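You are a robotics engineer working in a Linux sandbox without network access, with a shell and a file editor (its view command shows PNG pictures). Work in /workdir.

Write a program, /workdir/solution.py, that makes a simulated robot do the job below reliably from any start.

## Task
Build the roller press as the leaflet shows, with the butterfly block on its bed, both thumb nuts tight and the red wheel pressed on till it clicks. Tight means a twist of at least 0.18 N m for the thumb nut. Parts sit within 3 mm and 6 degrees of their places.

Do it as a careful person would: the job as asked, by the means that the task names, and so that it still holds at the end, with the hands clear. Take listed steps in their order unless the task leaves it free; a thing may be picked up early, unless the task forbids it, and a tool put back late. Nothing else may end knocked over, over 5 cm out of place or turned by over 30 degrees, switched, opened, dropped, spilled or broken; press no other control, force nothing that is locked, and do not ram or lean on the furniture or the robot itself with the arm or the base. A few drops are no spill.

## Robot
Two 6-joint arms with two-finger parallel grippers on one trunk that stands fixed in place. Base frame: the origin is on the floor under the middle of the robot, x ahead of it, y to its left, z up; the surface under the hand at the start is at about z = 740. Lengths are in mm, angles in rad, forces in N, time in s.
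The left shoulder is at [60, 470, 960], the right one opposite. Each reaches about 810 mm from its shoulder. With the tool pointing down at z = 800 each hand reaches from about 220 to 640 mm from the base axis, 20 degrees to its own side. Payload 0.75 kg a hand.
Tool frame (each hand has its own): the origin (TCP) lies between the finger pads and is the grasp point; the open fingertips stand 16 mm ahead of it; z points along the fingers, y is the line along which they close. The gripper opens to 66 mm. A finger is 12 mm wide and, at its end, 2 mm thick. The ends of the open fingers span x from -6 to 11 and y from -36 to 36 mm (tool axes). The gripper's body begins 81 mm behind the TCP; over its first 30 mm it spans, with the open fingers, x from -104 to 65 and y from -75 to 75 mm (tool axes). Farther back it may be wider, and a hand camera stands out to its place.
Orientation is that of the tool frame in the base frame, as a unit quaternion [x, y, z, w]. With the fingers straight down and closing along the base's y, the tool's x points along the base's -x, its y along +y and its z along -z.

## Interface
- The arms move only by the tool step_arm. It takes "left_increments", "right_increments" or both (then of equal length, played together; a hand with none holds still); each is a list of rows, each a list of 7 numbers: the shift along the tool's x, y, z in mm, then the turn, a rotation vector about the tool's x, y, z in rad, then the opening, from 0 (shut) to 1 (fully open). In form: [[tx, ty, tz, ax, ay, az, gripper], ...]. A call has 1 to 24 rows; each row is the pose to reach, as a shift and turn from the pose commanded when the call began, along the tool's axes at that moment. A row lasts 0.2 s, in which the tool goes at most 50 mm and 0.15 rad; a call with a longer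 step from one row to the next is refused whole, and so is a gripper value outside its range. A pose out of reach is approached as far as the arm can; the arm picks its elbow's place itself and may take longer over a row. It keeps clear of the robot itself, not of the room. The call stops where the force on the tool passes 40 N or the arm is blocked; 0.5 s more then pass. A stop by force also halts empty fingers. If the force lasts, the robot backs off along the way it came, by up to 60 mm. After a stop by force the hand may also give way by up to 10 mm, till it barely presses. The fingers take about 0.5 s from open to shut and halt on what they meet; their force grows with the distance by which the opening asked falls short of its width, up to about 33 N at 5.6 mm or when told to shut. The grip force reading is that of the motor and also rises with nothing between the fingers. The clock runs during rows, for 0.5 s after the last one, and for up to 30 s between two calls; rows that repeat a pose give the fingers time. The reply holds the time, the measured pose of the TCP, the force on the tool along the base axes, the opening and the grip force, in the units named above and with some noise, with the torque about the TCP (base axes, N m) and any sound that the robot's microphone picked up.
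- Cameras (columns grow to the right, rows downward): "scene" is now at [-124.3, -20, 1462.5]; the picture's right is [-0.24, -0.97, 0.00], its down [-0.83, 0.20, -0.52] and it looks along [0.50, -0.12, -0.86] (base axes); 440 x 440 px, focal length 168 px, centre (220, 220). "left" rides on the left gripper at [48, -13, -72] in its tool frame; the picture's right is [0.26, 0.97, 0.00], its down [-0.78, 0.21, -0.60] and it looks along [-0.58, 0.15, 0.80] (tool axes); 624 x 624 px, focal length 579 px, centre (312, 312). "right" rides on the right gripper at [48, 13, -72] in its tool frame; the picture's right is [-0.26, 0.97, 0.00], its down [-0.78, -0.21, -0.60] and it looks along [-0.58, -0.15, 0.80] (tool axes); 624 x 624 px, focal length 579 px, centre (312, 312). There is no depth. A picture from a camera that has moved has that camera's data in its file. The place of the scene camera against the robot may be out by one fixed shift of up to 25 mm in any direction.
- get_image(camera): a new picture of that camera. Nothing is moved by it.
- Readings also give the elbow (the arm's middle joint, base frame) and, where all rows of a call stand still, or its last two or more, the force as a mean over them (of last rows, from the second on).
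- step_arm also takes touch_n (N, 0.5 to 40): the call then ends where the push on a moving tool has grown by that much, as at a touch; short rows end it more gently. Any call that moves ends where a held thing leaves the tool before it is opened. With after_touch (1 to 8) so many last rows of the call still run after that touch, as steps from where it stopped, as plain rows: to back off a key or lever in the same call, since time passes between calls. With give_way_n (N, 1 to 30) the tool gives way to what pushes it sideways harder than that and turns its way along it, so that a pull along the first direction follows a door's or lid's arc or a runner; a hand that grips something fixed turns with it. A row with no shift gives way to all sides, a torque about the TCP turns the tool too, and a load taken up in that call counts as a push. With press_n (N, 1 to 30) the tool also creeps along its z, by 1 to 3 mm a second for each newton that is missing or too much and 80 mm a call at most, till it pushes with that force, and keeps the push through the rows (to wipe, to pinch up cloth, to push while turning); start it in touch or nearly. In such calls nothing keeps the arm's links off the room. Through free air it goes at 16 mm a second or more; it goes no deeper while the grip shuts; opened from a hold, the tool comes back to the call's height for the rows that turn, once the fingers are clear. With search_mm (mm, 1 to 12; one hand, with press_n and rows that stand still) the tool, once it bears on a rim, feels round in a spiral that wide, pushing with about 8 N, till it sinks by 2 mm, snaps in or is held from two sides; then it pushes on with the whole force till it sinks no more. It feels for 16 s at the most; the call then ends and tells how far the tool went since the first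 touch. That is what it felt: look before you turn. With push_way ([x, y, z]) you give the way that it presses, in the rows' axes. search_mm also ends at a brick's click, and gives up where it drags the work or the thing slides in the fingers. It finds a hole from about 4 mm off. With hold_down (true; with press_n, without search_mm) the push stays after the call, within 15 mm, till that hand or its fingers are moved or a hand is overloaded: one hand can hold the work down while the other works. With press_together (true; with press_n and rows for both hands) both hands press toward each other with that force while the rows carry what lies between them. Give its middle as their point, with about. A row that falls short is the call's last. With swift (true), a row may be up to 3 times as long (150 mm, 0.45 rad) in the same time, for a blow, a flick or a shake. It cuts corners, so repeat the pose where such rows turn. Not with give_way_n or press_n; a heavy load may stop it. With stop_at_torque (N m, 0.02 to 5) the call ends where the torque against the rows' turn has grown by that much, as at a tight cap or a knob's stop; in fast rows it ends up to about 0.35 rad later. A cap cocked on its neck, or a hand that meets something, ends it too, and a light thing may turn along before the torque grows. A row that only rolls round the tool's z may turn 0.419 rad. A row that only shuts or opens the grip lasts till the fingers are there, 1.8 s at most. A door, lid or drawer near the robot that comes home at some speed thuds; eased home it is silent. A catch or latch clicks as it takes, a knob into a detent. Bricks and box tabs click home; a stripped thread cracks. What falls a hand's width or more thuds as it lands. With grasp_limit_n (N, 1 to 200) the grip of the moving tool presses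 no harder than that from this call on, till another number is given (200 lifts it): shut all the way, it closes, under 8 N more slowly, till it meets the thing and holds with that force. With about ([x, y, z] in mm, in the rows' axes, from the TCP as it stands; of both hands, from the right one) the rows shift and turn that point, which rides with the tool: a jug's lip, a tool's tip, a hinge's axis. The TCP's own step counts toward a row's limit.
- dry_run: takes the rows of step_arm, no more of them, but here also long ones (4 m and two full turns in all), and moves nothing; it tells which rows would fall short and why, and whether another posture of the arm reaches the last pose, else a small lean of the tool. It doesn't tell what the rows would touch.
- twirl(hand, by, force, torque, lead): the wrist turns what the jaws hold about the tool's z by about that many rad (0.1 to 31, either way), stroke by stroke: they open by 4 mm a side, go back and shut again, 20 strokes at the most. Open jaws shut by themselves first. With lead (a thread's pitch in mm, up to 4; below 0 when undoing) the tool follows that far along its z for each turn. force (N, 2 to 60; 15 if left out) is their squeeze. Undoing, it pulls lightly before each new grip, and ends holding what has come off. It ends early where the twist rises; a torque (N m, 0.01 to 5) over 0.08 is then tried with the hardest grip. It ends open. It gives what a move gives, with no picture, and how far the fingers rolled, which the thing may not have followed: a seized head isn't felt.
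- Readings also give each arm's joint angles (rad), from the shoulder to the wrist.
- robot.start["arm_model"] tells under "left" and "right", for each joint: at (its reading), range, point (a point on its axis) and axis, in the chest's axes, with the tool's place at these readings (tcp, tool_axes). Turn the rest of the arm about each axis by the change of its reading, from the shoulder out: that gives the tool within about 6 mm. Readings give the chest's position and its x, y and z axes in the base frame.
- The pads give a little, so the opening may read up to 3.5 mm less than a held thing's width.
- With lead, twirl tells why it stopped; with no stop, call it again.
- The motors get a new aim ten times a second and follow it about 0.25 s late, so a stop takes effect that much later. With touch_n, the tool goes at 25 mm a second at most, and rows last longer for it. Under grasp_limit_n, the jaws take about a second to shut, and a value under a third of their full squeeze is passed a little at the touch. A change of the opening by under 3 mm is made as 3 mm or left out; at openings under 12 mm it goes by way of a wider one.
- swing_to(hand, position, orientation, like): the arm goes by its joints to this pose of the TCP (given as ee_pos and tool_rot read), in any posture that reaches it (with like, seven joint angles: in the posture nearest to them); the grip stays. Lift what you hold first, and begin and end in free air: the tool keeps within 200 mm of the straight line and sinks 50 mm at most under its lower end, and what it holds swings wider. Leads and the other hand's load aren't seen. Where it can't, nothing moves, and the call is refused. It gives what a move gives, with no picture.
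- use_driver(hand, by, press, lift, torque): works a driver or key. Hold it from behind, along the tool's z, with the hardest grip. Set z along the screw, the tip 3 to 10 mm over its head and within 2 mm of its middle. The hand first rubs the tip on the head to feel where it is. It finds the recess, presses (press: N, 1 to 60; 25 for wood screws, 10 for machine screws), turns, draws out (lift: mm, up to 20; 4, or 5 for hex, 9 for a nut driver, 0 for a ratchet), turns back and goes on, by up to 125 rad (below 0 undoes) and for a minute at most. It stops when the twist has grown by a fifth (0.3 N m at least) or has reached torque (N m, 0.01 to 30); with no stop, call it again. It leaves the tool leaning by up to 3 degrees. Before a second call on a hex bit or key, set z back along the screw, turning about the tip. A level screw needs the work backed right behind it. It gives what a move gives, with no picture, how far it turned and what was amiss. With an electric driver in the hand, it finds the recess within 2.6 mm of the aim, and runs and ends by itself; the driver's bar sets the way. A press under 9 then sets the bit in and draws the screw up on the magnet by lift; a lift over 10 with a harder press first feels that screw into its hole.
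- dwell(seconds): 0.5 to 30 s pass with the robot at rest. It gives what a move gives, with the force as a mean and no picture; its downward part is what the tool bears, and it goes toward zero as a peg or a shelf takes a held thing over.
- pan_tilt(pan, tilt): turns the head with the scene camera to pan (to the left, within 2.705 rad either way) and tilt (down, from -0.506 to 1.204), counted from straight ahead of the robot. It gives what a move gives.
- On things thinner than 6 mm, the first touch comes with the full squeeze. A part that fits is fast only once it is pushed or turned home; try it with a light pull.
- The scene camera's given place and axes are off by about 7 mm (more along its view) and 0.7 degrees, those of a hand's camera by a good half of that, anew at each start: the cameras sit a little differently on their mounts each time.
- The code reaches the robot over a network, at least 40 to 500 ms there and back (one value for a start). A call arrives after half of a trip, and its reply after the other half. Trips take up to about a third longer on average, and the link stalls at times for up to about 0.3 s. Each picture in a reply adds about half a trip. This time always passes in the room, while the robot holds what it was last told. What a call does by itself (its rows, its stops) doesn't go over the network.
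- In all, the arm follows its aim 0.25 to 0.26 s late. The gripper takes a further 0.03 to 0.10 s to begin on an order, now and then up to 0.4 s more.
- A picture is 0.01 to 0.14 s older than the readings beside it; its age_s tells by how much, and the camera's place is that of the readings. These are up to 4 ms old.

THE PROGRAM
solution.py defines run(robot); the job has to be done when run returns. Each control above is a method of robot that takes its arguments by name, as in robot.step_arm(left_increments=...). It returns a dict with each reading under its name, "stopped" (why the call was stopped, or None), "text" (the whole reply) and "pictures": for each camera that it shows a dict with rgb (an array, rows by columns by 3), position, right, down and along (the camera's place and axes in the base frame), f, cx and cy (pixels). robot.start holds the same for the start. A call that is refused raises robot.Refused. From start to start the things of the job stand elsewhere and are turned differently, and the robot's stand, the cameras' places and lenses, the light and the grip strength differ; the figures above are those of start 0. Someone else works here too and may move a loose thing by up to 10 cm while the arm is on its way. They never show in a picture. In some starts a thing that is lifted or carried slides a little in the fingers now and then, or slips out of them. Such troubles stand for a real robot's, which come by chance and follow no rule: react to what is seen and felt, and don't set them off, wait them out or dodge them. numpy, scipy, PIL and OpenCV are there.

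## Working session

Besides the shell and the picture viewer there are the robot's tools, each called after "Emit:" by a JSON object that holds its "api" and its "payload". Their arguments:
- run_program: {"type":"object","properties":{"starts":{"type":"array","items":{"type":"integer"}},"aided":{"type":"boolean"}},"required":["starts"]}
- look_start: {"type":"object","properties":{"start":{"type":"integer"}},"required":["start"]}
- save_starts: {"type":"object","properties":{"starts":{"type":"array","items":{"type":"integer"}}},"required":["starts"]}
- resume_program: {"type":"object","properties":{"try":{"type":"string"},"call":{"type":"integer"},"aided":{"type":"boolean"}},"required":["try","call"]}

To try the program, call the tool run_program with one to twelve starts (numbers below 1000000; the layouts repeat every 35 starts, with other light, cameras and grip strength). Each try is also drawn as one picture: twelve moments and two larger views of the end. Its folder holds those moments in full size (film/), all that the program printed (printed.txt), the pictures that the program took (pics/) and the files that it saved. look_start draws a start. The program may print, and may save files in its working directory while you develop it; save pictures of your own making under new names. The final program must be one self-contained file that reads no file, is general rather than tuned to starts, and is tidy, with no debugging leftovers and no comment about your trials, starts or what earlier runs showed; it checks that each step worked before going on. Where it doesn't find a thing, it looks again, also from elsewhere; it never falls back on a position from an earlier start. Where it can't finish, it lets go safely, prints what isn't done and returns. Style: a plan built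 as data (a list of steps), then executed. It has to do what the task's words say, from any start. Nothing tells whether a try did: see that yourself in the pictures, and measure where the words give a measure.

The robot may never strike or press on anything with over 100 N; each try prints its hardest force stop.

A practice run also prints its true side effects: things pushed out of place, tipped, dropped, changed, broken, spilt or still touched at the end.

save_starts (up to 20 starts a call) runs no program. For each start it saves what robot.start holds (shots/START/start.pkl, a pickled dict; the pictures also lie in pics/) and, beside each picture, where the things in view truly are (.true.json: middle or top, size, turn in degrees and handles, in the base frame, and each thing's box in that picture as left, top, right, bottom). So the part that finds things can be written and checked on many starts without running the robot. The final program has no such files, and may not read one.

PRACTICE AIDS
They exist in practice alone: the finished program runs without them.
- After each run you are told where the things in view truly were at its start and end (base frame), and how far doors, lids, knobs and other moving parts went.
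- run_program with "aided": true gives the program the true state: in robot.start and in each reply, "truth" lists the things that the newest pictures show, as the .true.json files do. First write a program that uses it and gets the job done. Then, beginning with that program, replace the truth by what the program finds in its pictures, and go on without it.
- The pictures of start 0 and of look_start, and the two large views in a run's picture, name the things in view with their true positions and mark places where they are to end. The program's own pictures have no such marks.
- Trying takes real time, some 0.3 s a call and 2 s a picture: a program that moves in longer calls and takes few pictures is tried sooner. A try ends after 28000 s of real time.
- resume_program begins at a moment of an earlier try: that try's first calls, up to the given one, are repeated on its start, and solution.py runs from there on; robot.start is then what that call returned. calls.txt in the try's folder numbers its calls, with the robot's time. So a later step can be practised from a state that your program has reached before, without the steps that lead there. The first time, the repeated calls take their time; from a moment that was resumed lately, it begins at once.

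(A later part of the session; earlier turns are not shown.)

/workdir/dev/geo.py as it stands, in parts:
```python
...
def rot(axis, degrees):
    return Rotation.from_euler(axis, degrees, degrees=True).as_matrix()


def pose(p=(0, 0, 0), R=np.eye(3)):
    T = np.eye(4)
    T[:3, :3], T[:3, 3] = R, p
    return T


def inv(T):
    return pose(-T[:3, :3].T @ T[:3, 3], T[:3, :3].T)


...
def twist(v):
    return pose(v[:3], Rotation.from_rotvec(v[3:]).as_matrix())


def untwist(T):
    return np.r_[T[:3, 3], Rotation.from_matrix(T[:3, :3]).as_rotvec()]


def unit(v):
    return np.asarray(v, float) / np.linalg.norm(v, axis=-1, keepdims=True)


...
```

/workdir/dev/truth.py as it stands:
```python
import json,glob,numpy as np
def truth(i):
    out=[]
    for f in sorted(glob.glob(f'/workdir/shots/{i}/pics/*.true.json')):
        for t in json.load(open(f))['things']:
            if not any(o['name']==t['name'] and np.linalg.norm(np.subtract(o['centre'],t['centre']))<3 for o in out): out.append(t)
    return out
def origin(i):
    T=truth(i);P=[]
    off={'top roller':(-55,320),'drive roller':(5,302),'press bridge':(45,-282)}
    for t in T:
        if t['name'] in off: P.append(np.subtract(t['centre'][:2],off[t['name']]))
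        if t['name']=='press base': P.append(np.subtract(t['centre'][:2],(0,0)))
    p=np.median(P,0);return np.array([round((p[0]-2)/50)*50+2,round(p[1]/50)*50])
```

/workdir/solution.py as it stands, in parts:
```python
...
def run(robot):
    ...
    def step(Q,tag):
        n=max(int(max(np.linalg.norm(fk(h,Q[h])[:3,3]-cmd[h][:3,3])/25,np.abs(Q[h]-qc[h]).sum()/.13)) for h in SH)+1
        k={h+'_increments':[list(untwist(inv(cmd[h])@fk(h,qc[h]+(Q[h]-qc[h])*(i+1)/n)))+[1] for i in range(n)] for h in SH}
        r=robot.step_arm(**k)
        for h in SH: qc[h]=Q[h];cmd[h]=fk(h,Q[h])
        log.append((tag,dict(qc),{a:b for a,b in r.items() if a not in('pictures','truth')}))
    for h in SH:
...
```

```bash
cd /workdir
python3 - <<'E'
s=open('/workdir/dev/geo.py').read()
s=s.replace('''def unit(v):''','''def adjoint(T):
    """Carries a small twist from the frame T into the frame that T is given in."""
    A = np.zeros((6, 6))
    A[:3, :3] = A[3:, 3:] = T[:3, :3]
    A[:3, 3:] = np.cross(T[:3, 3], T[:3, :3].T).T
    return A


def hinge(axis, angle, at=(0, 0, 0)):
    """Poses turned about a coordinate axis; the angle may be an array."""
    T = np.zeros(np.shape(angle) + (4, 4)) + pose(at)
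    i, j = (axis + 1) % 3, (axis + 2) % 3
    T[..., i, i] = T[..., j, j] = np.cos(angle)
    T[..., j, i] = np.sin(angle)
    T[..., i, j] = -np.sin(angle)
    return T


def shifted(T, by):
    return pose(by) @ T


def between(A, B, share):
    step = untwist(inv(A) @ B)
    return A @ twist(step * share)


def unit(v):''')
s=s.replace('''def inv(T):
    return pose(-T[:3, :3].T @ T[:3, 3], T[:3, :3].T)''','''def inv(T):
    return np.linalg.inv(T)''')
open('/workdir/dev/geo.py','w').write(s)
E
cat > dev/belief.py <<'E'
from geo import *


class Belief:
    """The joint covariance of everything that the pictures help to measure (a Kalman filter)."""

    def __init__(self):
        self.cov = np.zeros((0, 0))
        self.unknowns = []

    def add(self, value, sigma):
        unknown = Unknown(value, slice(len(self.cov), len(self.cov) + len(sigma)))
        self.cov = np.pad(self.cov, (0, len(sigma)))
        self.unknowns.append(unknown)
        self.loosen(unknown, sigma)
        return unknown

    def loosen(self, unknown, sigma, keep=1.0):
        """Adds doubt; of the doubt so far, and its ties to the rest, the share keep remains."""
        self.cov[unknown.at] *= keep
        self.cov[:, unknown.at] *= keep
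        sigma = np.asarray(sigma, float)
        self.cov[unknown.at, unknown.at] += np.diag(sigma ** 2) if sigma.ndim == 1 else sigma

    def rebase(self, unknown, J):
        """The unknown's error becomes J times the errors so far."""
        self.cov[unknown.at] = J @ self.cov
        self.cov[:, unknown.at] = self.cov @ J.T

    def measure(self, J, error, information):
        PJ = self.cov @ J.T
        gain = PJ @ np.linalg.solve(np.eye(len(J)) + information @ J @ PJ, information)
        self.cov -= gain @ PJ.T
        self.cov = (self.cov + self.cov.T) / 2
        step = gain @ error
        for unknown in self.unknowns:
            unknown.correct(step[unknown.at])


class Unknown:
    """A pose or a list of numbers, with its rows in the covariance."""

    def __init__(self, value, at):
        self.value, self.at = value, at

    def correct(self, step):
        self.value = self.value @ twist(step) if self.value.ndim == 2 else self.value + step


def spread(mm, degrees):
    return np.r_[np.broadcast_to(mm, 3), np.radians(np.broadcast_to(degrees, 3))]
E
cat > dev/arm.py <<'E'
from belief import *

LINKS = ((2, (0, 0, 0)), (1, (0, 0, 0)), (1, (59.54, 0, 300)), (2, (0, 0, 300)), (1, (0, 0, 0)), (2, (0, 0, 199.8)))
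LOWEST = np.array([-2.95, -1.75, 0.1, -2.95, 0.2, -2.95])
HIGHEST = np.array([2.95, 1.2, 3.0, 2.95, 2.15, 2.95])
OPEN = 66.0
DOWN = np.diag([-1.0, 1.0, -1.0])


def chain(q):
    """The frames of the six joints, seen from the shoulder; the last is the tool's."""
    frames = [np.eye(4)]
    for (axis, at), angle in zip(LINKS, np.moveaxis(q, -1, 0)):
        frames.append(frames[-1] @ hinge(axis, angle, at))
    return frames[1:]


def unchain(T):
    """The joints for tool poses seen from the shoulder; nan where they are out of reach."""
    (side, _, upper), lower, hand = LINKS[2][1], LINKS[3][1][2], LINKS[5][1][2]
    x, y, z = np.moveaxis(T[..., :3, 3] - hand * T[..., :3, 2], -1, 0)
    span, crank = np.hypot(side, upper), np.arctan2(side, upper)
    cosine = (x * x + y * y + z * z - span ** 2 - lower ** 2) / (2 * span * lower)
    bend = np.arccos(np.where(abs(cosine) < 0.995, cosine, np.nan))
    waist = np.arctan2(y, x)
    rise = np.arctan2(np.hypot(x, y), z) - np.arctan2(lower * np.sin(bend), span + lower * np.cos(bend))
    M = hinge(1, -rise - bend) @ hinge(2, -waist) @ T
    return np.stack([waist, rise - crank, bend + crank, np.arctan2(M[..., 1, 2], M[..., 0, 2]),
                     np.arccos(np.clip(M[..., 2, 2], -1, 1)), np.arctan2(M[..., 2, 1], -M[..., 2, 0])], axis=-1)


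def weight_torque(q):
    """About how hard the arm's weight turns each joint, in N m."""
    f = chain(q)
    elbow, wrist, tool = (f[i][..., :3, 3] for i in (2, 3, 5))
    masses = ((0.8, elbow / 2, 2), (0.8, (elbow + wrist) / 2, 3), (0.9, tool - 120 * f[5][..., :3, 2], 6))
    torque = np.zeros(np.shape(q))
    for mass, centre, joints in masses:
        for j in range(joints):
            lever = np.cross(centre - f[j][..., :3, 3], (0, 0, -0.00981 * mass))
            torque[..., j] += (lever * f[j][..., :3, LINKS[j][0]]).sum(-1)
    return torque


def frame_of(picture):
    axes = np.c_[picture["right"], picture["down"], picture["along"]]
    return pose(picture["position"], Rotation.from_matrix(axes).as_matrix())


class Arm:
    """One arm: its readings, what the pictures have taught about it, and its motors' aim."""

    def __init__(self, name, belief, start):
        self.name, self.belief = name, belief
        self.signs = np.where(np.array([1, 0, 0, 1, 0, 1]) & (name == "left"), -1, 1)
        self.shoulder = pose(np.round(np.add(start["chest position"], start["arm_model"][name]["point"][1])))
        self.mount = belief.add(self.shoulder, spread(2, 0.3))
        self.offsets = belief.add(np.zeros(6), np.radians([1.6] * 6))
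        self.sag = belief.add(np.zeros(6), [0, 0.001, 0.002, 0.004, 0.004, 0])
        self.slack = belief.add(np.eye(4), self.SLACK)
        self.q = None
        self.read(start)
        lens = inv(self.shoulder @ chain(self.q)[-1]) @ frame_of(start["pictures"][name])
        self.lens = belief.add(lens, spread(3, 0.45))
        self.aim, self.way = self.q.copy(), np.zeros(6)
        self.trim = np.zeros((3, 6))
        self.opening = OPEN

    SLACK = spread(0.35, 0.08)

    def read(self, reply):
        """Joint angles from all that a reply tells: the places are finer than the angles."""
        q = np.delete(reply[self.name + "_joint angles"], 2) * self.signs
        f = [self.shoulder @ frame for frame in chain(q)]
        J = self._screws(f)
        rows = [np.eye(6) / 0.0003]
        errors = [np.zeros(6)]
        for key, link, moving in (("_ee_pos", 5, 6), ("_elbow", 2, 2)):
            rows.append((adjoint(pose(-f[link][:3, 3])) @ J)[:3] * (np.arange(6) < moving) / 0.12)
            errors.append((reply[self.name + key] - f[link][:3, 3]) / 0.12)
        q = q + np.linalg.lstsq(np.vstack(rows), np.hstack(errors), rcond=None)[0]
        if self.q is not None:
            keep = np.exp(-0.01 - np.linalg.norm(q - self.q) / 0.6)
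            self.belief.loosen(self.slack, self.SLACK * np.sqrt(1 - keep ** 2), keep)
            self.slack.value = twist(untwist(self.slack.value) * keep)
        self.q = q
        self.width = reply[self.name + "_gripper_width"]
        self.force = np.array(reply[self.name + "_ft_force"])

    @staticmethod
    def _screws(frames):
        return np.array([adjoint(frame)[:, 3 + axis] for frame, (axis, _) in zip(frames, LINKS)]).T

    def frames(self, q):
        """Where the joints truly are at these readings."""
        true = q + self.offsets.value + self.sag.value * weight_torque(q)
        return [self.mount.value @ frame for frame in chain(true)]

    def tool(self, q=None):
        return self.frames(self.q if q is None else q)[-1] @ self.slack.value

    def camera(self, q=None):
        return self.tool(q) @ self.lens.value

    def joints(self, T):
        """The readings at which the tool truly has these poses; nan where it cannot."""
        q = unchain(inv(self.mount.value) @ T @ inv(self.slack.value)) - self.offsets.value
        q = q - self.sag.value * weight_torque(q - self.sag.value * weight_torque(q))
        return np.where(((q > LOWEST) & (q < HIGHEST)).all(-1, keepdims=True), q, np.nan)

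    def doubt(self, camera=False):
        """How the tool, or its camera, moves with each unknown."""
        J = np.zeros((6, len(self.belief.cov)))
        J[:, self.mount.at] = adjoint(self.mount.value)
        J[:, self.offsets.at] = self._screws(self.frames(self.q))
        J[:, self.sag.at] = J[:, self.offsets.at] * weight_torque(self.q)
        J[:, self.slack.at] = adjoint(self.tool())
        if camera:
            J[:, self.lens.at] = adjoint(self.camera())
        return J

    def lead(self, q, way):
        """How far the aim must lie beyond the readings for each joint to creep this way."""
        load = weight_torque(q)[1]
        droop = np.array([0, 1 + 2.4 * load, 8, 0, 1.5, 0])
        friction = np.array([3, 4.5 + 1.2 * abs(load), 7, 3, 5, 3])
        return (way * friction - droop) / 1000 + self.trim[way.astype(int) + 1, np.arange(6)]

    def aims(self, path):
        """The aims that bring the readings along a path of joint angles, despite friction."""
        last, aim, way, aims = self.q, self.aim, self.way, []
        for q in path:
            moves = abs(q - last) > 0.0002
            way = np.where(moves, np.sign(q - last), way)
            aim = np.where(moves, q + self.lead(q, way), aim)
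            last = np.where(moves, q, last)
            aims.append(aim)
        return aims, way

    def learn(self, before, goal):
        """Trims the leads by how the last move through free air came out."""
        asked = abs(goal - before) > 0.0002
        stuck = abs(self.q - before) < 0.0003
        change = self.aim - self.q - self.lead(self.q, self.way)
        change = np.where(stuck, change + 0.0006 * self.way, change)
        self.trim[self.way.astype(int) + 1, np.arange(6)] += np.where(asked, change.clip(-0.02, 0.02), 0)

    def rows(self, aims, opening):
        start = inv(chain(self.aim)[-1])
        return [[*map(float, untwist(start @ chain(aim)[-1])), opening / OPEN] for aim in aims]


def paced(path, speed):
    """Cuts a path of joint angles into rows that set off and arrive softly; speed is in mm a row."""
    path = np.array(path)
    fine = np.vstack([np.linspace(a, b, 12, endpoint=False) for a, b in zip(path, path[1:])] + [path[-1:]])
    T = chain(fine)[-1]
    shift = np.linalg.norm(np.diff(T[:, :3, 3], axis=0), axis=1)
    turn = Rotation.from_matrix(T[:-1, :3, :3].transpose(0, 2, 1) @ T[1:, :3, :3]).magnitude()
    run = np.r_[0, np.cumsum(np.maximum(shift, turn * 290) + 1e-9)]
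    steps, room = [], run[-1]
    while room > 0:
        steps.append(min(speed, 1.5 + 0.9 * (run[-1] - room), 8 + room / 2))
        room -= steps[-1]
    at = np.cumsum(steps[::-1]) * run[-1] / sum(steps)
    return np.array([np.interp(at, run, column) for column in fine.T]).T
E
cat > dev/body.py <<'E'
from arm import *


class Body:
    """Moves the arms and keeps their readings up to date."""

    def __init__(self, robot):
        self.robot, self.belief = robot, Belief()
        self.arms = [Arm(name, self.belief, robot.start) for name in ("left", "right")]
        self.left, self.right = self.arms
        self.reply = robot.start

    def other(self, arm):
        return self.right if arm is self.left else self.left

    def note(self, reply):
        self.reply = reply
        for arm in self.arms:
            arm.read(reply)
        return reply

    def play(self, paths, **options):
        """Plays rows of joint angles for one arm or both. False if the robot stopped on the way."""
        count = max(len(path) for path in paths.values())
        plans = {arm: arm.aims(list(path) + [path[-1]] * (count - len(path))) for arm, path in paths.items()}
        for first in range(0, count, 24):
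            rows = {arm.name + "_increments": arm.rows(aims[first:first + 24], arm.opening)
                    for arm, (aims, _) in plans.items()}
            reply = self.note(self.robot.step_arm(**rows, **options))
            for arm, (aims, way) in plans.items():
                arm.aim, arm.way = (arm.q.copy(), np.zeros(6)) if reply["stopped"] else (aims[:first + 24][-1], way)
            if reply["stopped"]:
                return False
        return True

    def travel(self, paths, speed=30.0):
        """Moves through free air along paths of joint angles."""
        before = {arm: arm.q for arm in paths}
        if not self.play({arm: paced([arm.q, *path], speed) for arm, path in paths.items()}):
            return False
        for arm, path in paths.items():
            arm.learn(before[arm], path[-1])
        return True
E
cat > dev/build.py <<'E'
import sys,re
def build(mods,out='/workdir/solution.py',extra='',head=''):
    imports=[];body=[]
    for m in mods:
        t=open(f'/workdir/dev/{m}.py').read();keep=[]
        for l in t.split('\n'):
            if re.match(r'from \w+ import \*',l): continue
            if re.match(r'(import|from) [\w.]+',l):
                if l not in imports: imports.append(l)
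            else: keep.append(l)
        body.append('\n'.join(keep).strip('\n'))
    src=head+'\n'.join(imports)+'\n\n\n'+'\n\n\n'.join(body)+'\n'+extra
    open(out,'w').write(src);compile(src,out,'exec')
if __name__=='__main__': build(sys.argv[1:])
E
cat > dev/x_survey.py <<'E'
from body import *
import pickle
def view(arm,target,az,el,dist):
    a=rot('z',az)@rot('y',el)@[1,0,0];r=rot('z',az)@[0,1,0]
    C=pose(np.array(target)-dist*a,np.c_[r,np.cross(a,r),a])
    return arm.joints(C@inv(arm.lens.value))
def run(robot):
    B=Body(robot);log=[];ctl=[]
    L,R=B.arms
    def snap(cam,tag):
        r=robot.get_image(camera=cam);log.append((tag,cam,{k:v for k,v in B.reply.items() if k not in('pictures','truth','text')},r['pictures'][cam],r.get('truth')));return r
    def go(Q,its=0):
        Q={a:q for a,q in Q.items() if not np.isnan(q).any()}
        for i in range(1+its):
            b={a:a.q for a in Q}
            ok=B.travel({a:[q] for a,q in Q.items()})
            if not ok: print('STOP',B.reply['stopped'])
            for a,q in Q.items(): ctl.append((a.name,i,b[a],q,a.q,a.aim,a.way,a.trim.copy(),untwist(inv(a.tool(q))@a.tool())))
    T=robot.start['truth'];off={'top roller':(-55,320),'drive roller':(5,302),'press bridge':(45,-282),'press base':(20,0)}
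    bc,gc=np.median([np.subtract(t['centre'][:2],off[t['name']]) for t in T if t['name'] in off],0)
    base=[t['centre'] for t in T if t['name']=='press base'][0]
    go({L:L.joints(pose((290,400,1020),DOWN)),R:R.joints(pose((290,-450,1020),DOWN))})
    snap('scene','park')
    park={a:a.q for a in B.arms}
    for a,s in ((L,1),(R,-1)):
        for az,el,d in ((-s*10,55,340),(-s*50,55,330),(-s*85,50,340)):
            q=view(a,(base[0],base[1],760),az,el,d)
            if np.isnan(q).any(): print('no',a.name,az);continue
            go({a:q});snap(a.name,'base')
        go({a:park[a]})
    VL=[(-90,200,-10,62),(-90,350,0,62),(70,340,0,55),(80,200,-25,55),(-30,280,-60,55),(0,150,-35,55)]
    VR=[(-70,-180,15,62),(60,-200,25,55),(-70,-330,0,62),(-50,-470,0,62),(90,-340,15,55),(190,-420,10,50)]
    for vl,vr in zip(VL,VR):
        Q={a:view(a,(bc+v[0],gc+v[1],750),v[2],v[3],330) for a,v in ((L,vl),(R,vr))}
        go(Q,its=0)
        snap('left','survey');snap('right','survey')
    rng=np.random.default_rng(int(bc))
    for rad in (400,540):
        T0={a:pose(a.shoulder[:3,3]*[1,1,0]+rot('z',-s*40)@[rad,0,0]+[0,0,960],rot('z',-s*40)@DOWN) for a,s in((L,1.),(R,-.2))}
        go({a:a.joints(T0[a]) for a in T0},3)
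        for k in range(3):
            go({a:a.joints(shifted(T0[a],(*rng.normal(0,1.2,2),-3*(k+1)*(rad>500)))) for a in T0},2)
    pickle.dump((log,ctl,{k:v for k,v in robot.start.items()}),open('log.pkl','wb'))
E
python3 dev/build.py geo belief arm body x_survey && python3 - <<'E'
import sys,pickle;sys.path.insert(0,'/workdir/dev')
from body import *
np.set_printoptions(precision=3,suppress=True,linewidth=170)
class R: start=pickle.load(open('/workdir/shots/3/start.pkl','rb'))
B=Body(R);a=B.left
print(a.q,a.joints(a.tool()),weight_torque(a.q),a.tool(),a.lens.value,sep='\n')
q=a.joints(pose((290,400,1020),DOWN));P=paced([a.q,q],30);aims,w=a.aims(P);r=np.array(a.rows(aims,66));print(np.linalg.norm(np.diff(np.vstack([r[:1]*0,r])[:,:3],axis=0),axis=1))
for d in (.001,.005,.02,.1): print(len(paced([a.q,a.q+d],30)))
E
```

```text
[-0.962  0.552  0.932 -0.002  1.677 -0.958]
[-0.962  0.552  0.932 -0.002  1.677 -0.958]
[ 0.     8.084  3.798  0.001 -0.014  0.   ]
[[  -1.       0.004   -0.013  347.434]
 [   0.004    1.       0.015   57.123]
 [   0.013    0.015   -1.    1010.402]
 [   0.       0.       0.       1.   ]]
[[  0.256  -0.775  -0.577  48.007]
 [  0.967   0.206   0.153 -12.541]
 [  0.     -0.597   0.802 -72.685]
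 [  0.      0.      0.      1.   ]]
[25.383 25.587 30.029 29.544 29.61  29.577 29.64  29.623 29.696 29.692 29.769 29.772 19.452 10.235  5.379  2.829  1.488]
1
3
5
8
```

Emit:
{"api": "run_program", "payload": {"starts": [0,1,2,3,7,8,10,14,20,26,30,33], "aided": true}}

```text
start 0: the program ran to its end; ended at 70 s after 54 calls; force stops 0; side effects: none; picture: runs/010_start0/film.png
truly, at the start (base frame, mm): press base middle [552.0, -66.0, 805.0], turned 179.0 degrees; slotted cheek middle [602.0, 270.0, 796.0], turned -90.0 degrees; brass bearing middle [381.0, 167.0, 756.0], turned 28.0 degrees; pressure block middle [418.0, -221.0, 753.0], turned 50.0 degrees; bed rest middle [627.0, 110.0, 777.0], turned -90.0 degrees; slotted cheek middle [602.0, 205.0, 796.0], turned -90.0 degrees; brass bearing middle [360.0, 295.0, 756.0], turned 41.0 degrees; pressure block middle [428.0, -298.0, 759.0], turned 178.0 degrees; bed rest middle [572.0, 110.0, 777.0], turned -90.0 degrees; drive roller middle [507.0, 202.0, 761.0], turned 180.0 degrees; top roller middle [447.0, 220.0, 761.0], turned -179.0 degrees; press bed middle [579.0, -260.0, 756.0], turned 67.0 degrees; butterfly printing block middle [605.0, -573.0, 747.0], turned 88.0 degrees; press bridge middle [547.0, -382.0, 758.0], turned 0.0 degrees; thumb nut middle [463.0, -249.0, 752.0], turned 6.0 degrees; thumb nut middle [409.0, -492.0, 753.0], turned -149.0 degrees
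truly, at the end (base frame, mm): press base middle [552.0, -66.0, 805.0], turned 179.0 degrees; slotted cheek middle [602.0, 270.0, 796.0], turned -90.0 degrees; brass bearing middle [381.0, 167.0, 756.0], turned 28.0 degrees; bed rest middle [627.0, 110.0, 777.0], turned -90.0 degrees; slotted cheek middle [602.0, 205.0, 796.0], turned -90.0 degrees; brass bearing middle [360.0, 295.0, 756.0], turned 41.0 degrees; bed rest middle [572.0, 110.0, 777.0], turned -90.0 degrees; drive roller middle [507.0, 202.0, 761.0], turned 180.0 degrees; top roller middle [447.0, 220.0, 761.0], turned -179.0 degrees; press bed middle [579.0, -260.0, 756.0], turned 67.0 degrees; butterfly printing block middle [605.0, -573.0, 747.0], turned 88.0 degrees; press bridge middle [547.0, -382.0, 758.0], turned 0.0 degrees; hand wheel middle [442.0, 96.0, 771.0], turned 167.0 degrees; roller board middle [502.0, 180.0, 747.0], turned -90.0 degrees; fittings board middle [502.0, -380.0, 746.0], turned -90.0 degrees; roller press leaflet middle [839.0, -70.0, 873.0], turned -94.0 degrees
no left -10
no left -50
no left -85

start 1: the program ran to its end; ended at 82 s after 58 calls; force stops 0; side effects: none; picture: runs/010_start1/film.png
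truly, at the start (base frame, mm): press base middle [412.0, -84.0, 805.0], turned 110.0 degrees; slotted cheek middle [502.0, 270.0, 796.0], turned -90.0 degrees; brass bearing middle [281.0, 256.0, 756.0], turned -54.0 degrees; pressure block middle [435.0, -220.0, 753.0], turned -168.0 degrees; bed rest middle [527.0, 110.0, 777.0], turned -90.0 degrees; slotted cheek middle [502.0, 205.0, 796.0], turned -90.0 degrees; brass bearing middle [307.0, 314.0, 754.0], turned -137.0 degrees; pressure block middle [316.0, -364.0, 759.0], turned -62.0 degrees; bed rest middle [472.0, 110.0, 777.0], turned -90.0 degrees; drive roller middle [407.0, 202.0, 761.0], turned 180.0 degrees; top roller middle [347.0, 220.0, 761.0], turned -179.0 degrees; press bed middle [447.0, -295.0, 759.0], turned -90.0 degrees; butterfly printing block middle [709.0, -435.0, 747.0], turned 161.0 degrees; press bridge middle [447.0, -382.0, 758.0], turned 0.0 degrees; thumb nut middle [311.0, -316.0, 753.0], turned -121.0 degrees; thumb nut middle [303.0, -443.0, 753.0], turned -87.0 degrees
truly, at the end (base frame, mm): press base middle [412.0, -84.0, 805.0], turned 110.0 degrees; slotted cheek middle [502.0, 270.0, 796.0], turned -90.0 degrees; brass bearing middle [281.0, 256.0, 756.0], turned -54.0 degrees; pressure block middle [435.0, -220.0, 753.0], turned -168.0 degrees; bed rest middle [527.0, 110.0, 777.0], turned -90.0 degrees; slotted cheek middle [502.0, 205.0, 796.0], turned -90.0 degrees; brass bearing middle [307.0, 314.0, 754.0], turned -137.0 degrees; pressure block middle [316.0, -364.0, 759.0], turned -62.0 degrees; bed rest middle [472.0, 110.0, 777.0], turned -90.0 degrees; drive roller middle [407.0, 202.0, 761.0], turned 180.0 degrees; top roller middle [347.0, 220.0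, 761.0], turned -179.0 degrees; press bed middle [447.0, -295.0, 759.0], turned -90.0 degrees; butterfly printing block middle [709.0, -435.0, 747.0], turned 161.0 degrees; press bridge middle [447.0, -382.0, 758.0], turned 0.0 degrees; thumb nut middle [311.0, -316.0, 753.0], turned -121.0 degrees; thumb nut middle [303.0, -443.0, 753.0], turned -87.0 degrees
no left -10

start 2: the program ran to its end; ended at 103 s after 60 calls; force stops 0; side effects: none; picture: runs/010_start2/film.png
truly, at the start (base frame, mm): press base middle [449.0, 3.0, 805.0], turned 178.0 degrees; slotted cheek middle [552.0, 320.0, 796.0], turned -90.0 degrees; brass bearing middle [304.0, 205.0, 756.0], turned -54.0 degrees; pressure block middle [480.0, -463.0, 756.0], turned -170.0 degrees; bed rest middle [577.0, 160.0, 777.0], turned -90.0 degrees; slotted cheek middle [552.0, 255.0, 796.0], turned -90.0 degrees; brass bearing middle [316.0, 364.0, 754.0], turned 124.0 degrees; pressure block middle [386.0, -341.0, 759.0], turned -15.0 degrees; bed rest middle [522.0, 160.0, 777.0], turned -90.0 degrees; drive roller middle [457.0, 252.0, 761.0], turned 179.0 degrees; top roller middle [397.0, 270.0, 761.0], turned -179.0 degrees; press bed middle [500.0, -198.0, 754.0], turned -145.0 degrees; butterfly printing block middle [735.0, -359.0, 747.0], turned -25.0 degrees; press bridge middle [497.0, -332.0, 758.0], turned 0.0 degrees; thumb nut middle [341.0, -194.0, 751.0], turned -150.0 degrees; thumb nut middle [399.0, -460.0, 752.0], turned -97.0 degrees
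truly, at the end (base frame, mm): press base middle [449.0, 3.0, 805.0], turned 178.0 degrees; slotted cheek middle [552.0, 320.0, 796.0], turned -90.0 degrees; brass bearing middle [304.0, 205.0, 756.0], turned -54.0 degrees; pressure block middle [480.0, -463.0, 756.0], turned -170.0 degrees; bed rest middle [577.0, 160.0, 777.0], turned -90.0 degrees; slotted cheek middle [552.0, 255.0, 796.0], turned -90.0 degrees; brass bearing middle [316.0, 364.0, 754.0], turned 124.0 degrees; pressure block middle [386.0, -341.0, 759.0], turned -15.0 degrees; bed rest middle [522.0, 160.0, 777.0], turned -90.0 degrees; drive roller middle [457.0, 252.0, 761.0], turned 179.0 degrees; top roller middle [397.0, 270.0, 761.0], turned -179.0 degrees; press bed middle [500.0, -198.0, 754.0], turned -145.0 degrees; butterfly printing block middle [735.0, -359.0, 747.0], turned -25.0 degrees; press bridge middle [497.0, -332.0, 758.0], turned 0.0 degrees; thumb nut middle [341.0, -194.0, 751.0], turned -150.0 degrees; thumb nut middle [399.0, -460.0, 752.0], turned -97.0 degrees

start 3: the program ran to its end; ended at 100 s after 60 calls; force stops 0; side effects: none; picture: runs/010_start3/film.png
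truly, at the start (base frame, mm): press base middle [404.0, -48.0, 805.0], turned 131.0 degrees; slotted cheek middle [522.0, 317.0, 796.0], turned -100.0 degrees; brass bearing middle [321.0, 355.0, 756.0], turned -66.0 degrees; pressure block middle [298.0, -236.0, 759.0], turned -81.0 degrees; bed rest middle [518.0, 155.0, 777.0], turned -100.0 degrees; slotted cheek middle [511.0, 253.0, 796.0], turned -100.0 degrees; brass bearing middle [319.0, 126.0, 754.0], turned -80.0 degrees; pressure block middle [297.0, -468.0, 756.0], turned 115.0 degrees; bed rest middle [464.0, 165.0, 777.0], turned -100.0 degrees; drive roller middle [417.0, 267.0, 761.0], turned 169.0 degrees; top roller middle [361.0, 295.0, 761.0], turned 170.0 degrees; press bed middle [399.0, -513.0, 750.0], turned -141.0 degrees; butterfly printing block middle [513.0, -461.0, 752.0], turned -130.0 degrees; press bridge middle [447.0, -332.0, 758.0], turned 0.0 degrees; thumb nut middle [329.0, -386.0, 753.0], turned -72.0 degrees; thumb nut middle [330.0, -325.0, 753.0], turned 128.0 degrees
truly, at the end (base frame, mm): press base middle [404.0, -48.0, 805.0], turned 131.0 degrees; slotted cheek middle [522.0, 317.0, 796.0], turned -100.0 degrees; brass bearing middle [321.0, 355.0, 756.0], turned -66.0 degrees; pressure block middle [298.0, -236.0, 759.0], turned -81.0 degrees; bed rest middle [518.0, 155.0, 777.0], turned -100.0 degrees; slotted cheek middle [511.0, 253.0, 796.0], turned -100.0 degrees; brass bearing middle [319.0, 126.0, 754.0], turned -80.0 degrees; pressure block middle [297.0, -468.0, 756.0], turned 115.0 degrees; bed rest middle [464.0, 165.0, 777.0], turned -100.0 degrees; drive roller middle [417.0, 267.0, 761.0], turned 169.0 degrees; top roller middle [361.0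, 295.0, 761.0], turned 170.0 degrees; press bed middle [399.0, -513.0, 750.0], turned -141.0 degrees; butterfly printing block middle [513.0, -461.0, 752.0], turned -130.0 degrees; press bridge middle [447.0, -332.0, 758.0], turned 0.0 degrees; thumb nut middle [329.0, -386.0, 753.0], turned -72.0 degrees; thumb nut middle [330.0, -325.0, 753.0], turned 128.0 degrees

start 7: the program ran to its end; ended at 92 s after 58 calls; force stops 0; side effects: none; picture: runs/010_start7/film.png
truly, at the start (base frame, mm): press base middle [503.0, -46.0, 805.0], turned -166.0 degrees; slotted cheek middle [545.0, 333.0, 796.0], turned -89.0 degrees; brass bearing middle [323.0, 104.0, 754.0], turned -65.0 degrees; pressure block middle [367.0, -419.0, 759.0], turned -145.0 degrees; bed rest middle [573.0, 173.0, 777.0], turned -89.0 degrees; slotted cheek middle [546.0, 268.0, 796.0], turned -89.0 degrees; brass bearing middle [454.0, 117.0, 756.0], turned -57.0 degrees; pressure block middle [380.0, -190.0, 750.0], turned 121.0 degrees; bed rest middle [518.0, 172.0, 777.0], turned -89.0 degrees; drive roller middle [451.0, 263.0, 761.0], turned 180.0 degrees; top roller middle [391.0, 280.0, 761.0], turned -179.0 degrees; press bed middle [497.0, -245.0, 759.0], turned -90.0 degrees; butterfly printing block middle [586.0, -436.0, 753.0], turned -61.0 degrees; press bridge middle [497.0, -332.0, 758.0], turned 0.0 degrees; thumb nut middle [496.0, -170.0, 747.0], turned -73.0 degrees; thumb nut middle [445.0, -509.0, 747.0], turned -175.0 degrees
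truly, at the end (base frame, mm): press base middle [503.0, -46.0, 805.0], turned -166.0 degrees; slotted cheek middle [545.0, 333.0, 796.0], turned -89.0 degrees; brass bearing middle [323.0, 104.0, 754.0], turned -65.0 degrees; pressure block middle [367.0, -419.0, 759.0], turned -145.0 degrees; bed rest middle [573.0, 173.0, 777.0], turned -89.0 degrees; slotted cheek middle [546.0, 268.0, 796.0], turned -89.0 degrees; brass bearing middle [454.0, 117.0, 756.0], turned -57.0 degrees; pressure block middle [380.0, -190.0, 750.0], turned 121.0 degrees; bed rest middle [518.0, 172.0, 777.0], turned -89.0 degrees; drive roller middle [451.0, 263.0, 761.0], turned 180.0 degrees; top roller middle [391.0, 280.0, 761.0], turned -179.0 degrees; press bed middle [497.0, -245.0, 759.0], turned -90.0 degrees; butterfly printing block middle [586.0, -436.0, 753.0], turned -61.0 degrees; press bridge middle [497.0, -332.0, 758.0], turned 0.0 degrees; thumb nut middle [496.0, -170.0, 747.0], turned -73.0 degrees; thumb nut middle [445.0, -509.0, 747.0], turned -175.0 degrees
no left -10

start 8: the program ran to its end; ended at 86 s after 58 calls; force stops 0; side effects: none; picture: runs/010_start8/film.png
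truly, at the start (base frame, mm): press base middle [531.0, -43.0, 805.0], turned 157.0 degrees; slotted cheek middle [639.0, 348.0, 796.0], turned -86.0 degrees; brass bearing middle [491.0, 203.0, 756.0], turned 96.0 degrees; pressure block middle [456.0, -514.0, 753.0], turned -109.0 degrees; bed rest middle [675.0, 190.0, 777.0], turned -86.0 degrees; slotted cheek middle [643.0, 283.0, 796.0], turned -86.0 degrees; brass bearing middle [394.0, 133.0, 754.0], turned -108.0 degrees; pressure block middle [577.0, -182.0, 753.0], turned 48.0 degrees; bed rest middle [620.0, 186.0, 777.0], turned -86.0 degrees; drive roller middle [549.0, 273.0, 761.0], turned -177.0 degrees; top roller middle [488.0, 287.0, 761.0], turned -175.0 degrees; press bed middle [597.0, -245.0, 759.0], turned -90.0 degrees; butterfly printing block middle [665.0, -463.0, 752.0], turned 162.0 degrees; press bridge middle [597.0, -332.0, 758.0], turned 0.0 degrees; thumb nut middle [592.0, -449.0, 753.0], turned 22.0 degrees; hand wheel middle [491.0, 162.0, 771.0], turned 170.0 degrees
truly, at the end (base frame, mm): press base middle [531.0, -43.0, 805.0], turned 157.0 degrees; slotted cheek middle [639.0, 348.0, 796.0], turned -86.0 degrees; brass bearing middle [491.0, 203.0, 756.0], turned 96.0 degrees; pressure block middle [456.0, -514.0, 753.0], turned -109.0 degrees; bed rest middle [675.0, 190.0, 777.0], turned -86.0 degrees; slotted cheek middle [643.0, 283.0, 796.0], turned -86.0 degrees; brass bearing middle [394.0, 133.0, 754.0], turned -108.0 degrees; pressure block middle [577.0, -182.0, 753.0], turned 48.0 degrees; bed rest middle [620.0, 186.0, 777.0], turned -86.0 degrees; drive roller middle [549.0, 273.0, 761.0], turned -177.0 degrees; top roller middle [488.0, 287.0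, 761.0], turned -175.0 degrees; press bed middle [597.0, -245.0, 759.0], turned -90.0 degrees; butterfly printing block middle [665.0, -463.0, 752.0], turned 162.0 degrees; press bridge middle [597.0, -332.0, 758.0], turned 0.0 degrees; thumb nut middle [592.0, -449.0, 753.0], turned 22.0 degrees; hand wheel middle [491.0, 162.0, 771.0], turned 170.0 degrees
no left -10

start 10: the program ran to its end; ended at 88 s after 60 calls; force stops 0; side effects: none; picture: runs/010_start10/film.png
truly, at the start (base frame, mm): press base middle [403.0, -17.0, 805.0], turned -178.0 degrees; slotted cheek middle [557.0, 322.0, 796.0], turned -92.0 degrees; brass bearing middle [296.0, 261.0, 754.0], turned -123.0 degrees; pressure block middle [344.0, -397.0, 759.0], turned 143.0 degrees; bed rest middle [576.0, 161.0, 777.0], turned -92.0 degrees; slotted cheek middle [554.0, 257.0, 796.0], turned -92.0 degrees; brass bearing middle [330.0, 160.0, 756.0], turned 96.0 degrees; pressure block middle [497.0, -410.0, 759.0], turned 109.0 degrees; bed rest middle [521.0, 163.0, 777.0], turned -92.0 degrees; drive roller middle [459.0, 257.0, 761.0], turned 177.0 degrees; top roller middle [400.0, 277.0, 761.0], turned 178.0 degrees; press bed middle [466.0, -196.0, 755.0], turned 167.0 degrees; butterfly printing block middle [659.0, -364.0, 747.0], turned 58.0 degrees; press bridge middle [497.0, -332.0, 758.0], turned 0.0 degrees; thumb nut middle [440.0, -430.0, 753.0], turned 82.0 degrees; hand wheel middle [391.0, 153.0, 771.0], turned 164.0 degrees
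truly, at the end (base frame, mm): press base middle [403.0, -17.0, 805.0], turned -178.0 degrees; slotted cheek middle [557.0, 322.0, 796.0], turned -92.0 degrees; brass bearing middle [296.0, 261.0, 754.0], turned -123.0 degrees; pressure block middle [344.0, -397.0, 759.0], turned 143.0 degrees; bed rest middle [576.0, 161.0, 777.0], turned -92.0 degrees; slotted cheek middle [554.0, 257.0, 796.0], turned -92.0 degrees; brass bearing middle [330.0, 160.0, 756.0], turned 96.0 degrees; pressure block middle [497.0, -410.0, 759.0], turned 109.0 degrees; bed rest middle [521.0, 163.0, 777.0], turned -92.0 degrees; drive roller middle [459.0, 257.0, 761.0], turned 177.0 degrees; top roller middle [400.0, 277.0, 761.0], turned 178.0 degrees; press bed middle [466.0, -196.0, 755.0], turned 167.0 degrees; butterfly printing block middle [659.0, -364.0, 747.0], turned 58.0 degrees; press bridge middle [497.0, -332.0, 758.0], turned 0.0 degrees; hand wheel middle [391.0, 153.0, 771.0], turned 164.0 degrees; roller board middle [454.0, 235.0, 747.0], turned -92.0 degrees

start 14: the program ran to its end; ended at 91 s after 58 calls; force stops 0; side effects: none; picture: runs/010_start14/film.png
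truly, at the start (base frame, mm): press base middle [425.0, -81.0, 805.0], turned 83.0 degrees; slotted cheek middle [560.0, 268.0, 796.0], turned -94.0 degrees; brass bearing middle [332.0, 82.0, 756.0], turned 27.0 degrees; pressure block middle [341.0, -444.0, 759.0], turned -125.0 degrees; bed rest middle [574.0, 106.0, 777.0], turned -94.0 degrees; slotted cheek middle [555.0, 203.0, 796.0], turned -94.0 degrees; brass bearing middle [406.0, 67.0, 756.0], turned 110.0 degrees; pressure block middle [459.0, -572.0, 753.0], turned -92.0 degrees; bed rest middle [519.0, 110.0, 777.0], turned -94.0 degrees; drive roller middle [460.0, 207.0, 761.0], turned 175.0 degrees; top roller middle [402.0, 229.0, 761.0], turned 176.0 degrees; press bed middle [497.0, -295.0, 759.0], turned -90.0 degrees; butterfly printing block middle [612.0, -493.0, 751.0], turned -168.0 degrees; press bridge middle [497.0, -382.0, 758.0], turned 0.0 degrees; hand wheel middle [388.0, 105.0, 771.0], turned 161.0 degrees; fittings board middle [452.0, -380.0, 746.0], turned -90.0 degrees
truly, at the end (base frame, mm): press base middle [425.0, -81.0, 805.0], turned 83.0 degrees; slotted cheek middle [560.0, 268.0, 796.0], turned -94.0 degrees; brass bearing middle [332.0, 82.0, 756.0], turned 27.0 degrees; pressure block middle [341.0, -444.0, 759.0], turned -125.0 degrees; bed rest middle [574.0, 106.0, 777.0], turned -94.0 degrees; slotted cheek middle [555.0, 203.0, 796.0], turned -94.0 degrees; brass bearing middle [406.0, 67.0, 756.0], turned 110.0 degrees; pressure block middle [459.0, -572.0, 753.0], turned -92.0 degrees; bed rest middle [519.0, 110.0, 777.0], turned -94.0 degrees; drive roller middle [460.0, 207.0, 761.0], turned 175.0 degrees; top roller middle [402.0, 229.0, 761.0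], turned 176.0 degrees; press bed middle [497.0, -295.0, 759.0], turned -90.0 degrees; butterfly printing block middle [612.0, -493.0, 751.0], turned -168.0 degrees; press bridge middle [497.0, -382.0, 758.0], turned 0.0 degrees; hand wheel middle [388.0, 105.0, 771.0], turned 161.0 degrees; roller board middle [454.0, 185.0, 747.0], turned -94.0 degrees
no left -10

start 20: the program ran to its end; ended at 77 s after 56 calls; force stops 0; side effects: none; picture: runs/010_start20/film.png
truly, at the start (base frame, mm): press base middle [393.0, -159.0, 805.0], turned -158.0 degrees; slotted cheek middle [502.0, 220.0, 796.0], turned -90.0 degrees; brass bearing middle [420.0, 266.0, 753.0], turned 102.0 degrees; pressure block middle [381.0, -513.0, 759.0], turned 72.0 degrees; bed rest middle [527.0, 60.0, 777.0], turned -90.0 degrees; slotted cheek middle [502.0, 155.0, 796.0], turned -90.0 degrees; brass bearing middle [290.0, 146.0, 756.0], turned -93.0 degrees; pressure block middle [292.0, -603.0, 753.0], turned -2.0 degrees; bed rest middle [472.0, 60.0, 777.0], turned -90.0 degrees; drive roller middle [407.0, 152.0, 761.0], turned 179.0 degrees; top roller middle [347.0, 170.0, 761.0], turned -179.0 degrees; press bed middle [466.0, -321.0, 759.0], turned -90.0 degrees; butterfly printing block middle [599.0, -486.0, 747.0], turned -57.0 degrees; press bridge middle [428.0, -425.0, 758.0], turned 0.0 degrees; thumb nut middle [298.0, -424.0, 753.0], turned 25.0 degrees; thumb nut middle [287.0, -499.0, 753.0], turned -154.0 degrees
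truly, at the end (base frame, mm): press base middle [393.0, -159.0, 805.0], turned -158.0 degrees; slotted cheek middle [502.0, 220.0, 796.0], turned -90.0 degrees; brass bearing middle [420.0, 266.0, 753.0], turned 102.0 degrees; bed rest middle [527.0, 60.0, 777.0], turned -90.0 degrees; slotted cheek middle [502.0, 155.0, 796.0], turned -90.0 degrees; brass bearing middle [290.0, 146.0, 756.0], turned -93.0 degrees; pressure block middle [292.0, -603.0, 753.0], turned -2.0 degrees; bed rest middle [472.0, 60.0, 777.0], turned -90.0 degrees; drive roller middle [407.0, 152.0, 761.0], turned 179.0 degrees; top roller middle [347.0, 170.0, 761.0], turned -179.0 degrees; press bed middle [466.0, -321.0, 759.0], turned -90.0 degrees; butterfly printing block middle [599.0, -486.0, 747.0], turned -57.0 degrees; press bridge middle [428.0, -425.0, 758.0], turned 0.0 degrees; hand wheel middle [342.0, 46.0, 771.0], turned 167.0 degrees; roller board middle [402.0, 130.0, 747.0], turned -90.0 degrees; fittings board middle [383.0, -423.0, 746.0], turned -90.0 degrees
no left -10
no left -50

start 26: the program ran to its end; ended at 90 s after 60 calls; force stops 0; side effects: none; picture: runs/010_start26/film.png
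truly, at the start (base frame, mm): press base middle [464.0, -58.0, 805.0], turned 164.0 degrees; slotted cheek middle [502.0, 270.0, 796.0], turned -90.0 degrees; brass bearing middle [276.0, 254.0, 756.0], turned -156.0 degrees; pressure block middle [456.0, -531.0, 753.0], turned -22.0 degrees; bed rest middle [527.0, 110.0, 777.0], turned -90.0 degrees; slotted cheek middle [502.0, 205.0, 796.0], turned -90.0 degrees; brass bearing middle [284.0, 302.0, 756.0], turned -8.0 degrees; pressure block middle [402.0, -500.0, 759.0], turned 105.0 degrees; bed rest middle [472.0, 110.0, 777.0], turned -90.0 degrees; drive roller middle [407.0, 202.0, 761.0], turned 180.0 degrees; top roller middle [347.0, 220.0, 761.0], turned -179.0 degrees; press bed middle [423.0, -254.0, 753.0], turned 88.0 degrees; butterfly printing block middle [550.0, -504.0, 753.0], turned 85.0 degrees; press bridge middle [447.0, -382.0, 758.0], turned 0.0 degrees; hand wheel middle [342.0, 96.0, 771.0], turned 167.0 degrees; fittings board middle [402.0, -380.0, 746.0], turned -90.0 degrees
truly, at the end (base frame, mm): press base middle [464.0, -58.0, 805.0], turned 164.0 degrees; slotted cheek middle [502.0, 270.0, 796.0], turned -90.0 degrees; brass bearing middle [276.0, 254.0, 756.0], turned -156.0 degrees; pressure block middle [456.0, -531.0, 753.0], turned -22.0 degrees; bed rest middle [527.0, 110.0, 777.0], turned -90.0 degrees; slotted cheek middle [502.0, 205.0, 796.0], turned -90.0 degrees; brass bearing middle [284.0, 302.0, 756.0], turned -8.0 degrees; pressure block middle [402.0, -500.0, 759.0], turned 105.0 degrees; bed rest middle [472.0, 110.0, 777.0], turned -90.0 degrees; drive roller middle [407.0, 202.0, 761.0], turned 180.0 degrees; top roller middle [347.0, 220.0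, 761.0], turned -179.0 degrees; press bed middle [423.0, -254.0, 753.0], turned 88.0 degrees; butterfly printing block middle [550.0, -504.0, 753.0], turned 85.0 degrees; press bridge middle [447.0, -382.0, 758.0], turned 0.0 degrees; hand wheel middle [342.0, 96.0, 771.0], turned 167.0 degrees; roller board middle [402.0, 180.0, 747.0], turned -90.0 degrees

start 30: the program ran to its end; ended at 76 s after 54 calls; force stops 0; side effects: none; picture: runs/010_start30/film.png
truly, at the start (base frame, mm): press base middle [490.0, -120.0, 805.0], turned 110.0 degrees; slotted cheek middle [545.0, 221.0, 796.0], turned -91.0 degrees; brass bearing middle [317.0, 2.0, 754.0], turned 165.0 degrees; pressure block middle [407.0, -312.0, 759.0], turned -149.0 degrees; bed rest middle [567.0, 61.0, 777.0], turned -91.0 degrees; slotted cheek middle [544.0, 156.0, 796.0], turned -91.0 degrees; brass bearing middle [374.0, 267.0, 754.0], turned -96.0 degrees; pressure block middle [466.0, -569.0, 750.0], turned -96.0 degrees; bed rest middle [512.0, 62.0, 777.0], turned -91.0 degrees; drive roller middle [449.0, 155.0, 761.0], turned 178.0 degrees; top roller middle [389.0, 174.0, 761.0], turned 179.0 degrees; press bed middle [523.0, -336.0, 759.0], turned -91.0 degrees; butterfly printing block middle [553.0, -532.0, 753.0], turned -81.0 degrees; press bridge middle [521.0, -423.0, 758.0], turned -1.0 degrees; thumb nut middle [397.0, -499.0, 753.0], turned 72.0 degrees; thumb nut middle [364.0, -542.0, 753.0], turned 104.0 degrees
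truly, at the end (base frame, mm): press base middle [490.0, -120.0, 805.0], turned 110.0 degrees; slotted cheek middle [545.0, 221.0, 796.0], turned -91.0 degrees; brass bearing middle [317.0, 2.0, 754.0], turned 165.0 degrees; bed rest middle [567.0, 61.0, 777.0], turned -91.0 degrees; slotted cheek middle [544.0, 156.0, 796.0], turned -91.0 degrees; brass bearing middle [374.0, 267.0, 754.0], turned -96.0 degrees; pressure block middle [466.0, -569.0, 750.0], turned -96.0 degrees; bed rest middle [512.0, 62.0, 777.0], turned -91.0 degrees; drive roller middle [449.0, 155.0, 761.0], turned 178.0 degrees; top roller middle [389.0, 174.0, 761.0], turned 179.0 degrees; press bed middle [523.0, -336.0, 759.0], turned -91.0 degrees; butterfly printing block middle [553.0, -532.0, 753.0], turned -81.0 degrees; press bridge middle [521.0, -423.0, 758.0], turned -1.0 degrees; hand wheel middle [382.0, 50.0, 771.0], turned 165.0 degrees; roller board middle [444.0, 133.0, 747.0], turned -91.0 degrees; fittings board middle [476.0, -420.0, 746.0], turned -91.0 degrees
no left -10
no left -50
no left -85

start 33: the program ran to its end; ended at 76 s after 58 calls; force stops 0; side effects: none; picture: runs/010_start33/film.png
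truly, at the start (base frame, mm): press base middle [474.0, -56.0, 805.0], turned -136.0 degrees; slotted cheek middle [545.0, 319.0, 796.0], turned -93.0 degrees; brass bearing middle [301.0, 266.0, 756.0], turned -137.0 degrees; pressure block middle [350.0, -465.0, 756.0], turned 157.0 degrees; bed rest middle [562.0, 157.0, 777.0], turned -93.0 degrees; slotted cheek middle [542.0, 254.0, 796.0], turned -93.0 degrees; brass bearing middle [365.0, 104.0, 754.0], turned 172.0 degrees; pressure block middle [503.0, -528.0, 753.0], turned -29.0 degrees; bed rest middle [507.0, 160.0, 777.0], turned -93.0 degrees; drive roller middle [447.0, 255.0, 761.0], turned 176.0 degrees; top roller middle [388.0, 276.0, 761.0], turned 178.0 degrees; press bed middle [497.0, -245.0, 759.0], turned -90.0 degrees; butterfly printing block middle [672.0, -423.0, 747.0], turned 40.0 degrees; press bridge middle [497.0, -332.0, 758.0], turned 0.0 degrees; thumb nut middle [441.0, -511.0, 747.0], turned -127.0 degrees; thumb nut middle [344.0, -304.0, 753.0], turned -171.0 degrees
truly, at the end (base frame, mm): press base middle [474.0, -56.0, 805.0], turned -136.0 degrees; slotted cheek middle [545.0, 319.0, 796.0], turned -93.0 degrees; brass bearing middle [301.0, 266.0, 756.0], turned -137.0 degrees; pressure block middle [350.0, -465.0, 756.0], turned 157.0 degrees; bed rest middle [562.0, 157.0, 777.0], turned -93.0 degrees; slotted cheek middle [542.0, 254.0, 796.0], turned -93.0 degrees; brass bearing middle [365.0, 104.0, 754.0], turned 172.0 degrees; pressure block middle [503.0, -528.0, 753.0], turned -29.0 degrees; bed rest middle [507.0, 160.0, 777.0], turned -93.0 degrees; drive roller middle [447.0, 255.0, 761.0], turned 176.0 degrees; top roller middle [388.0, 276.0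, 761.0], turned 178.0 degrees; press bed middle [497.0, -245.0, 759.0], turned -90.0 degrees; butterfly printing block middle [672.0, -423.0, 747.0], turned 40.0 degrees; press bridge middle [497.0, -332.0, 758.0], turned 0.0 degrees; thumb nut middle [441.0, -511.0, 747.0], turned -127.0 degrees; thumb nut middle [344.0, -304.0, 753.0], turned -171.0 degrees
no left -10
```

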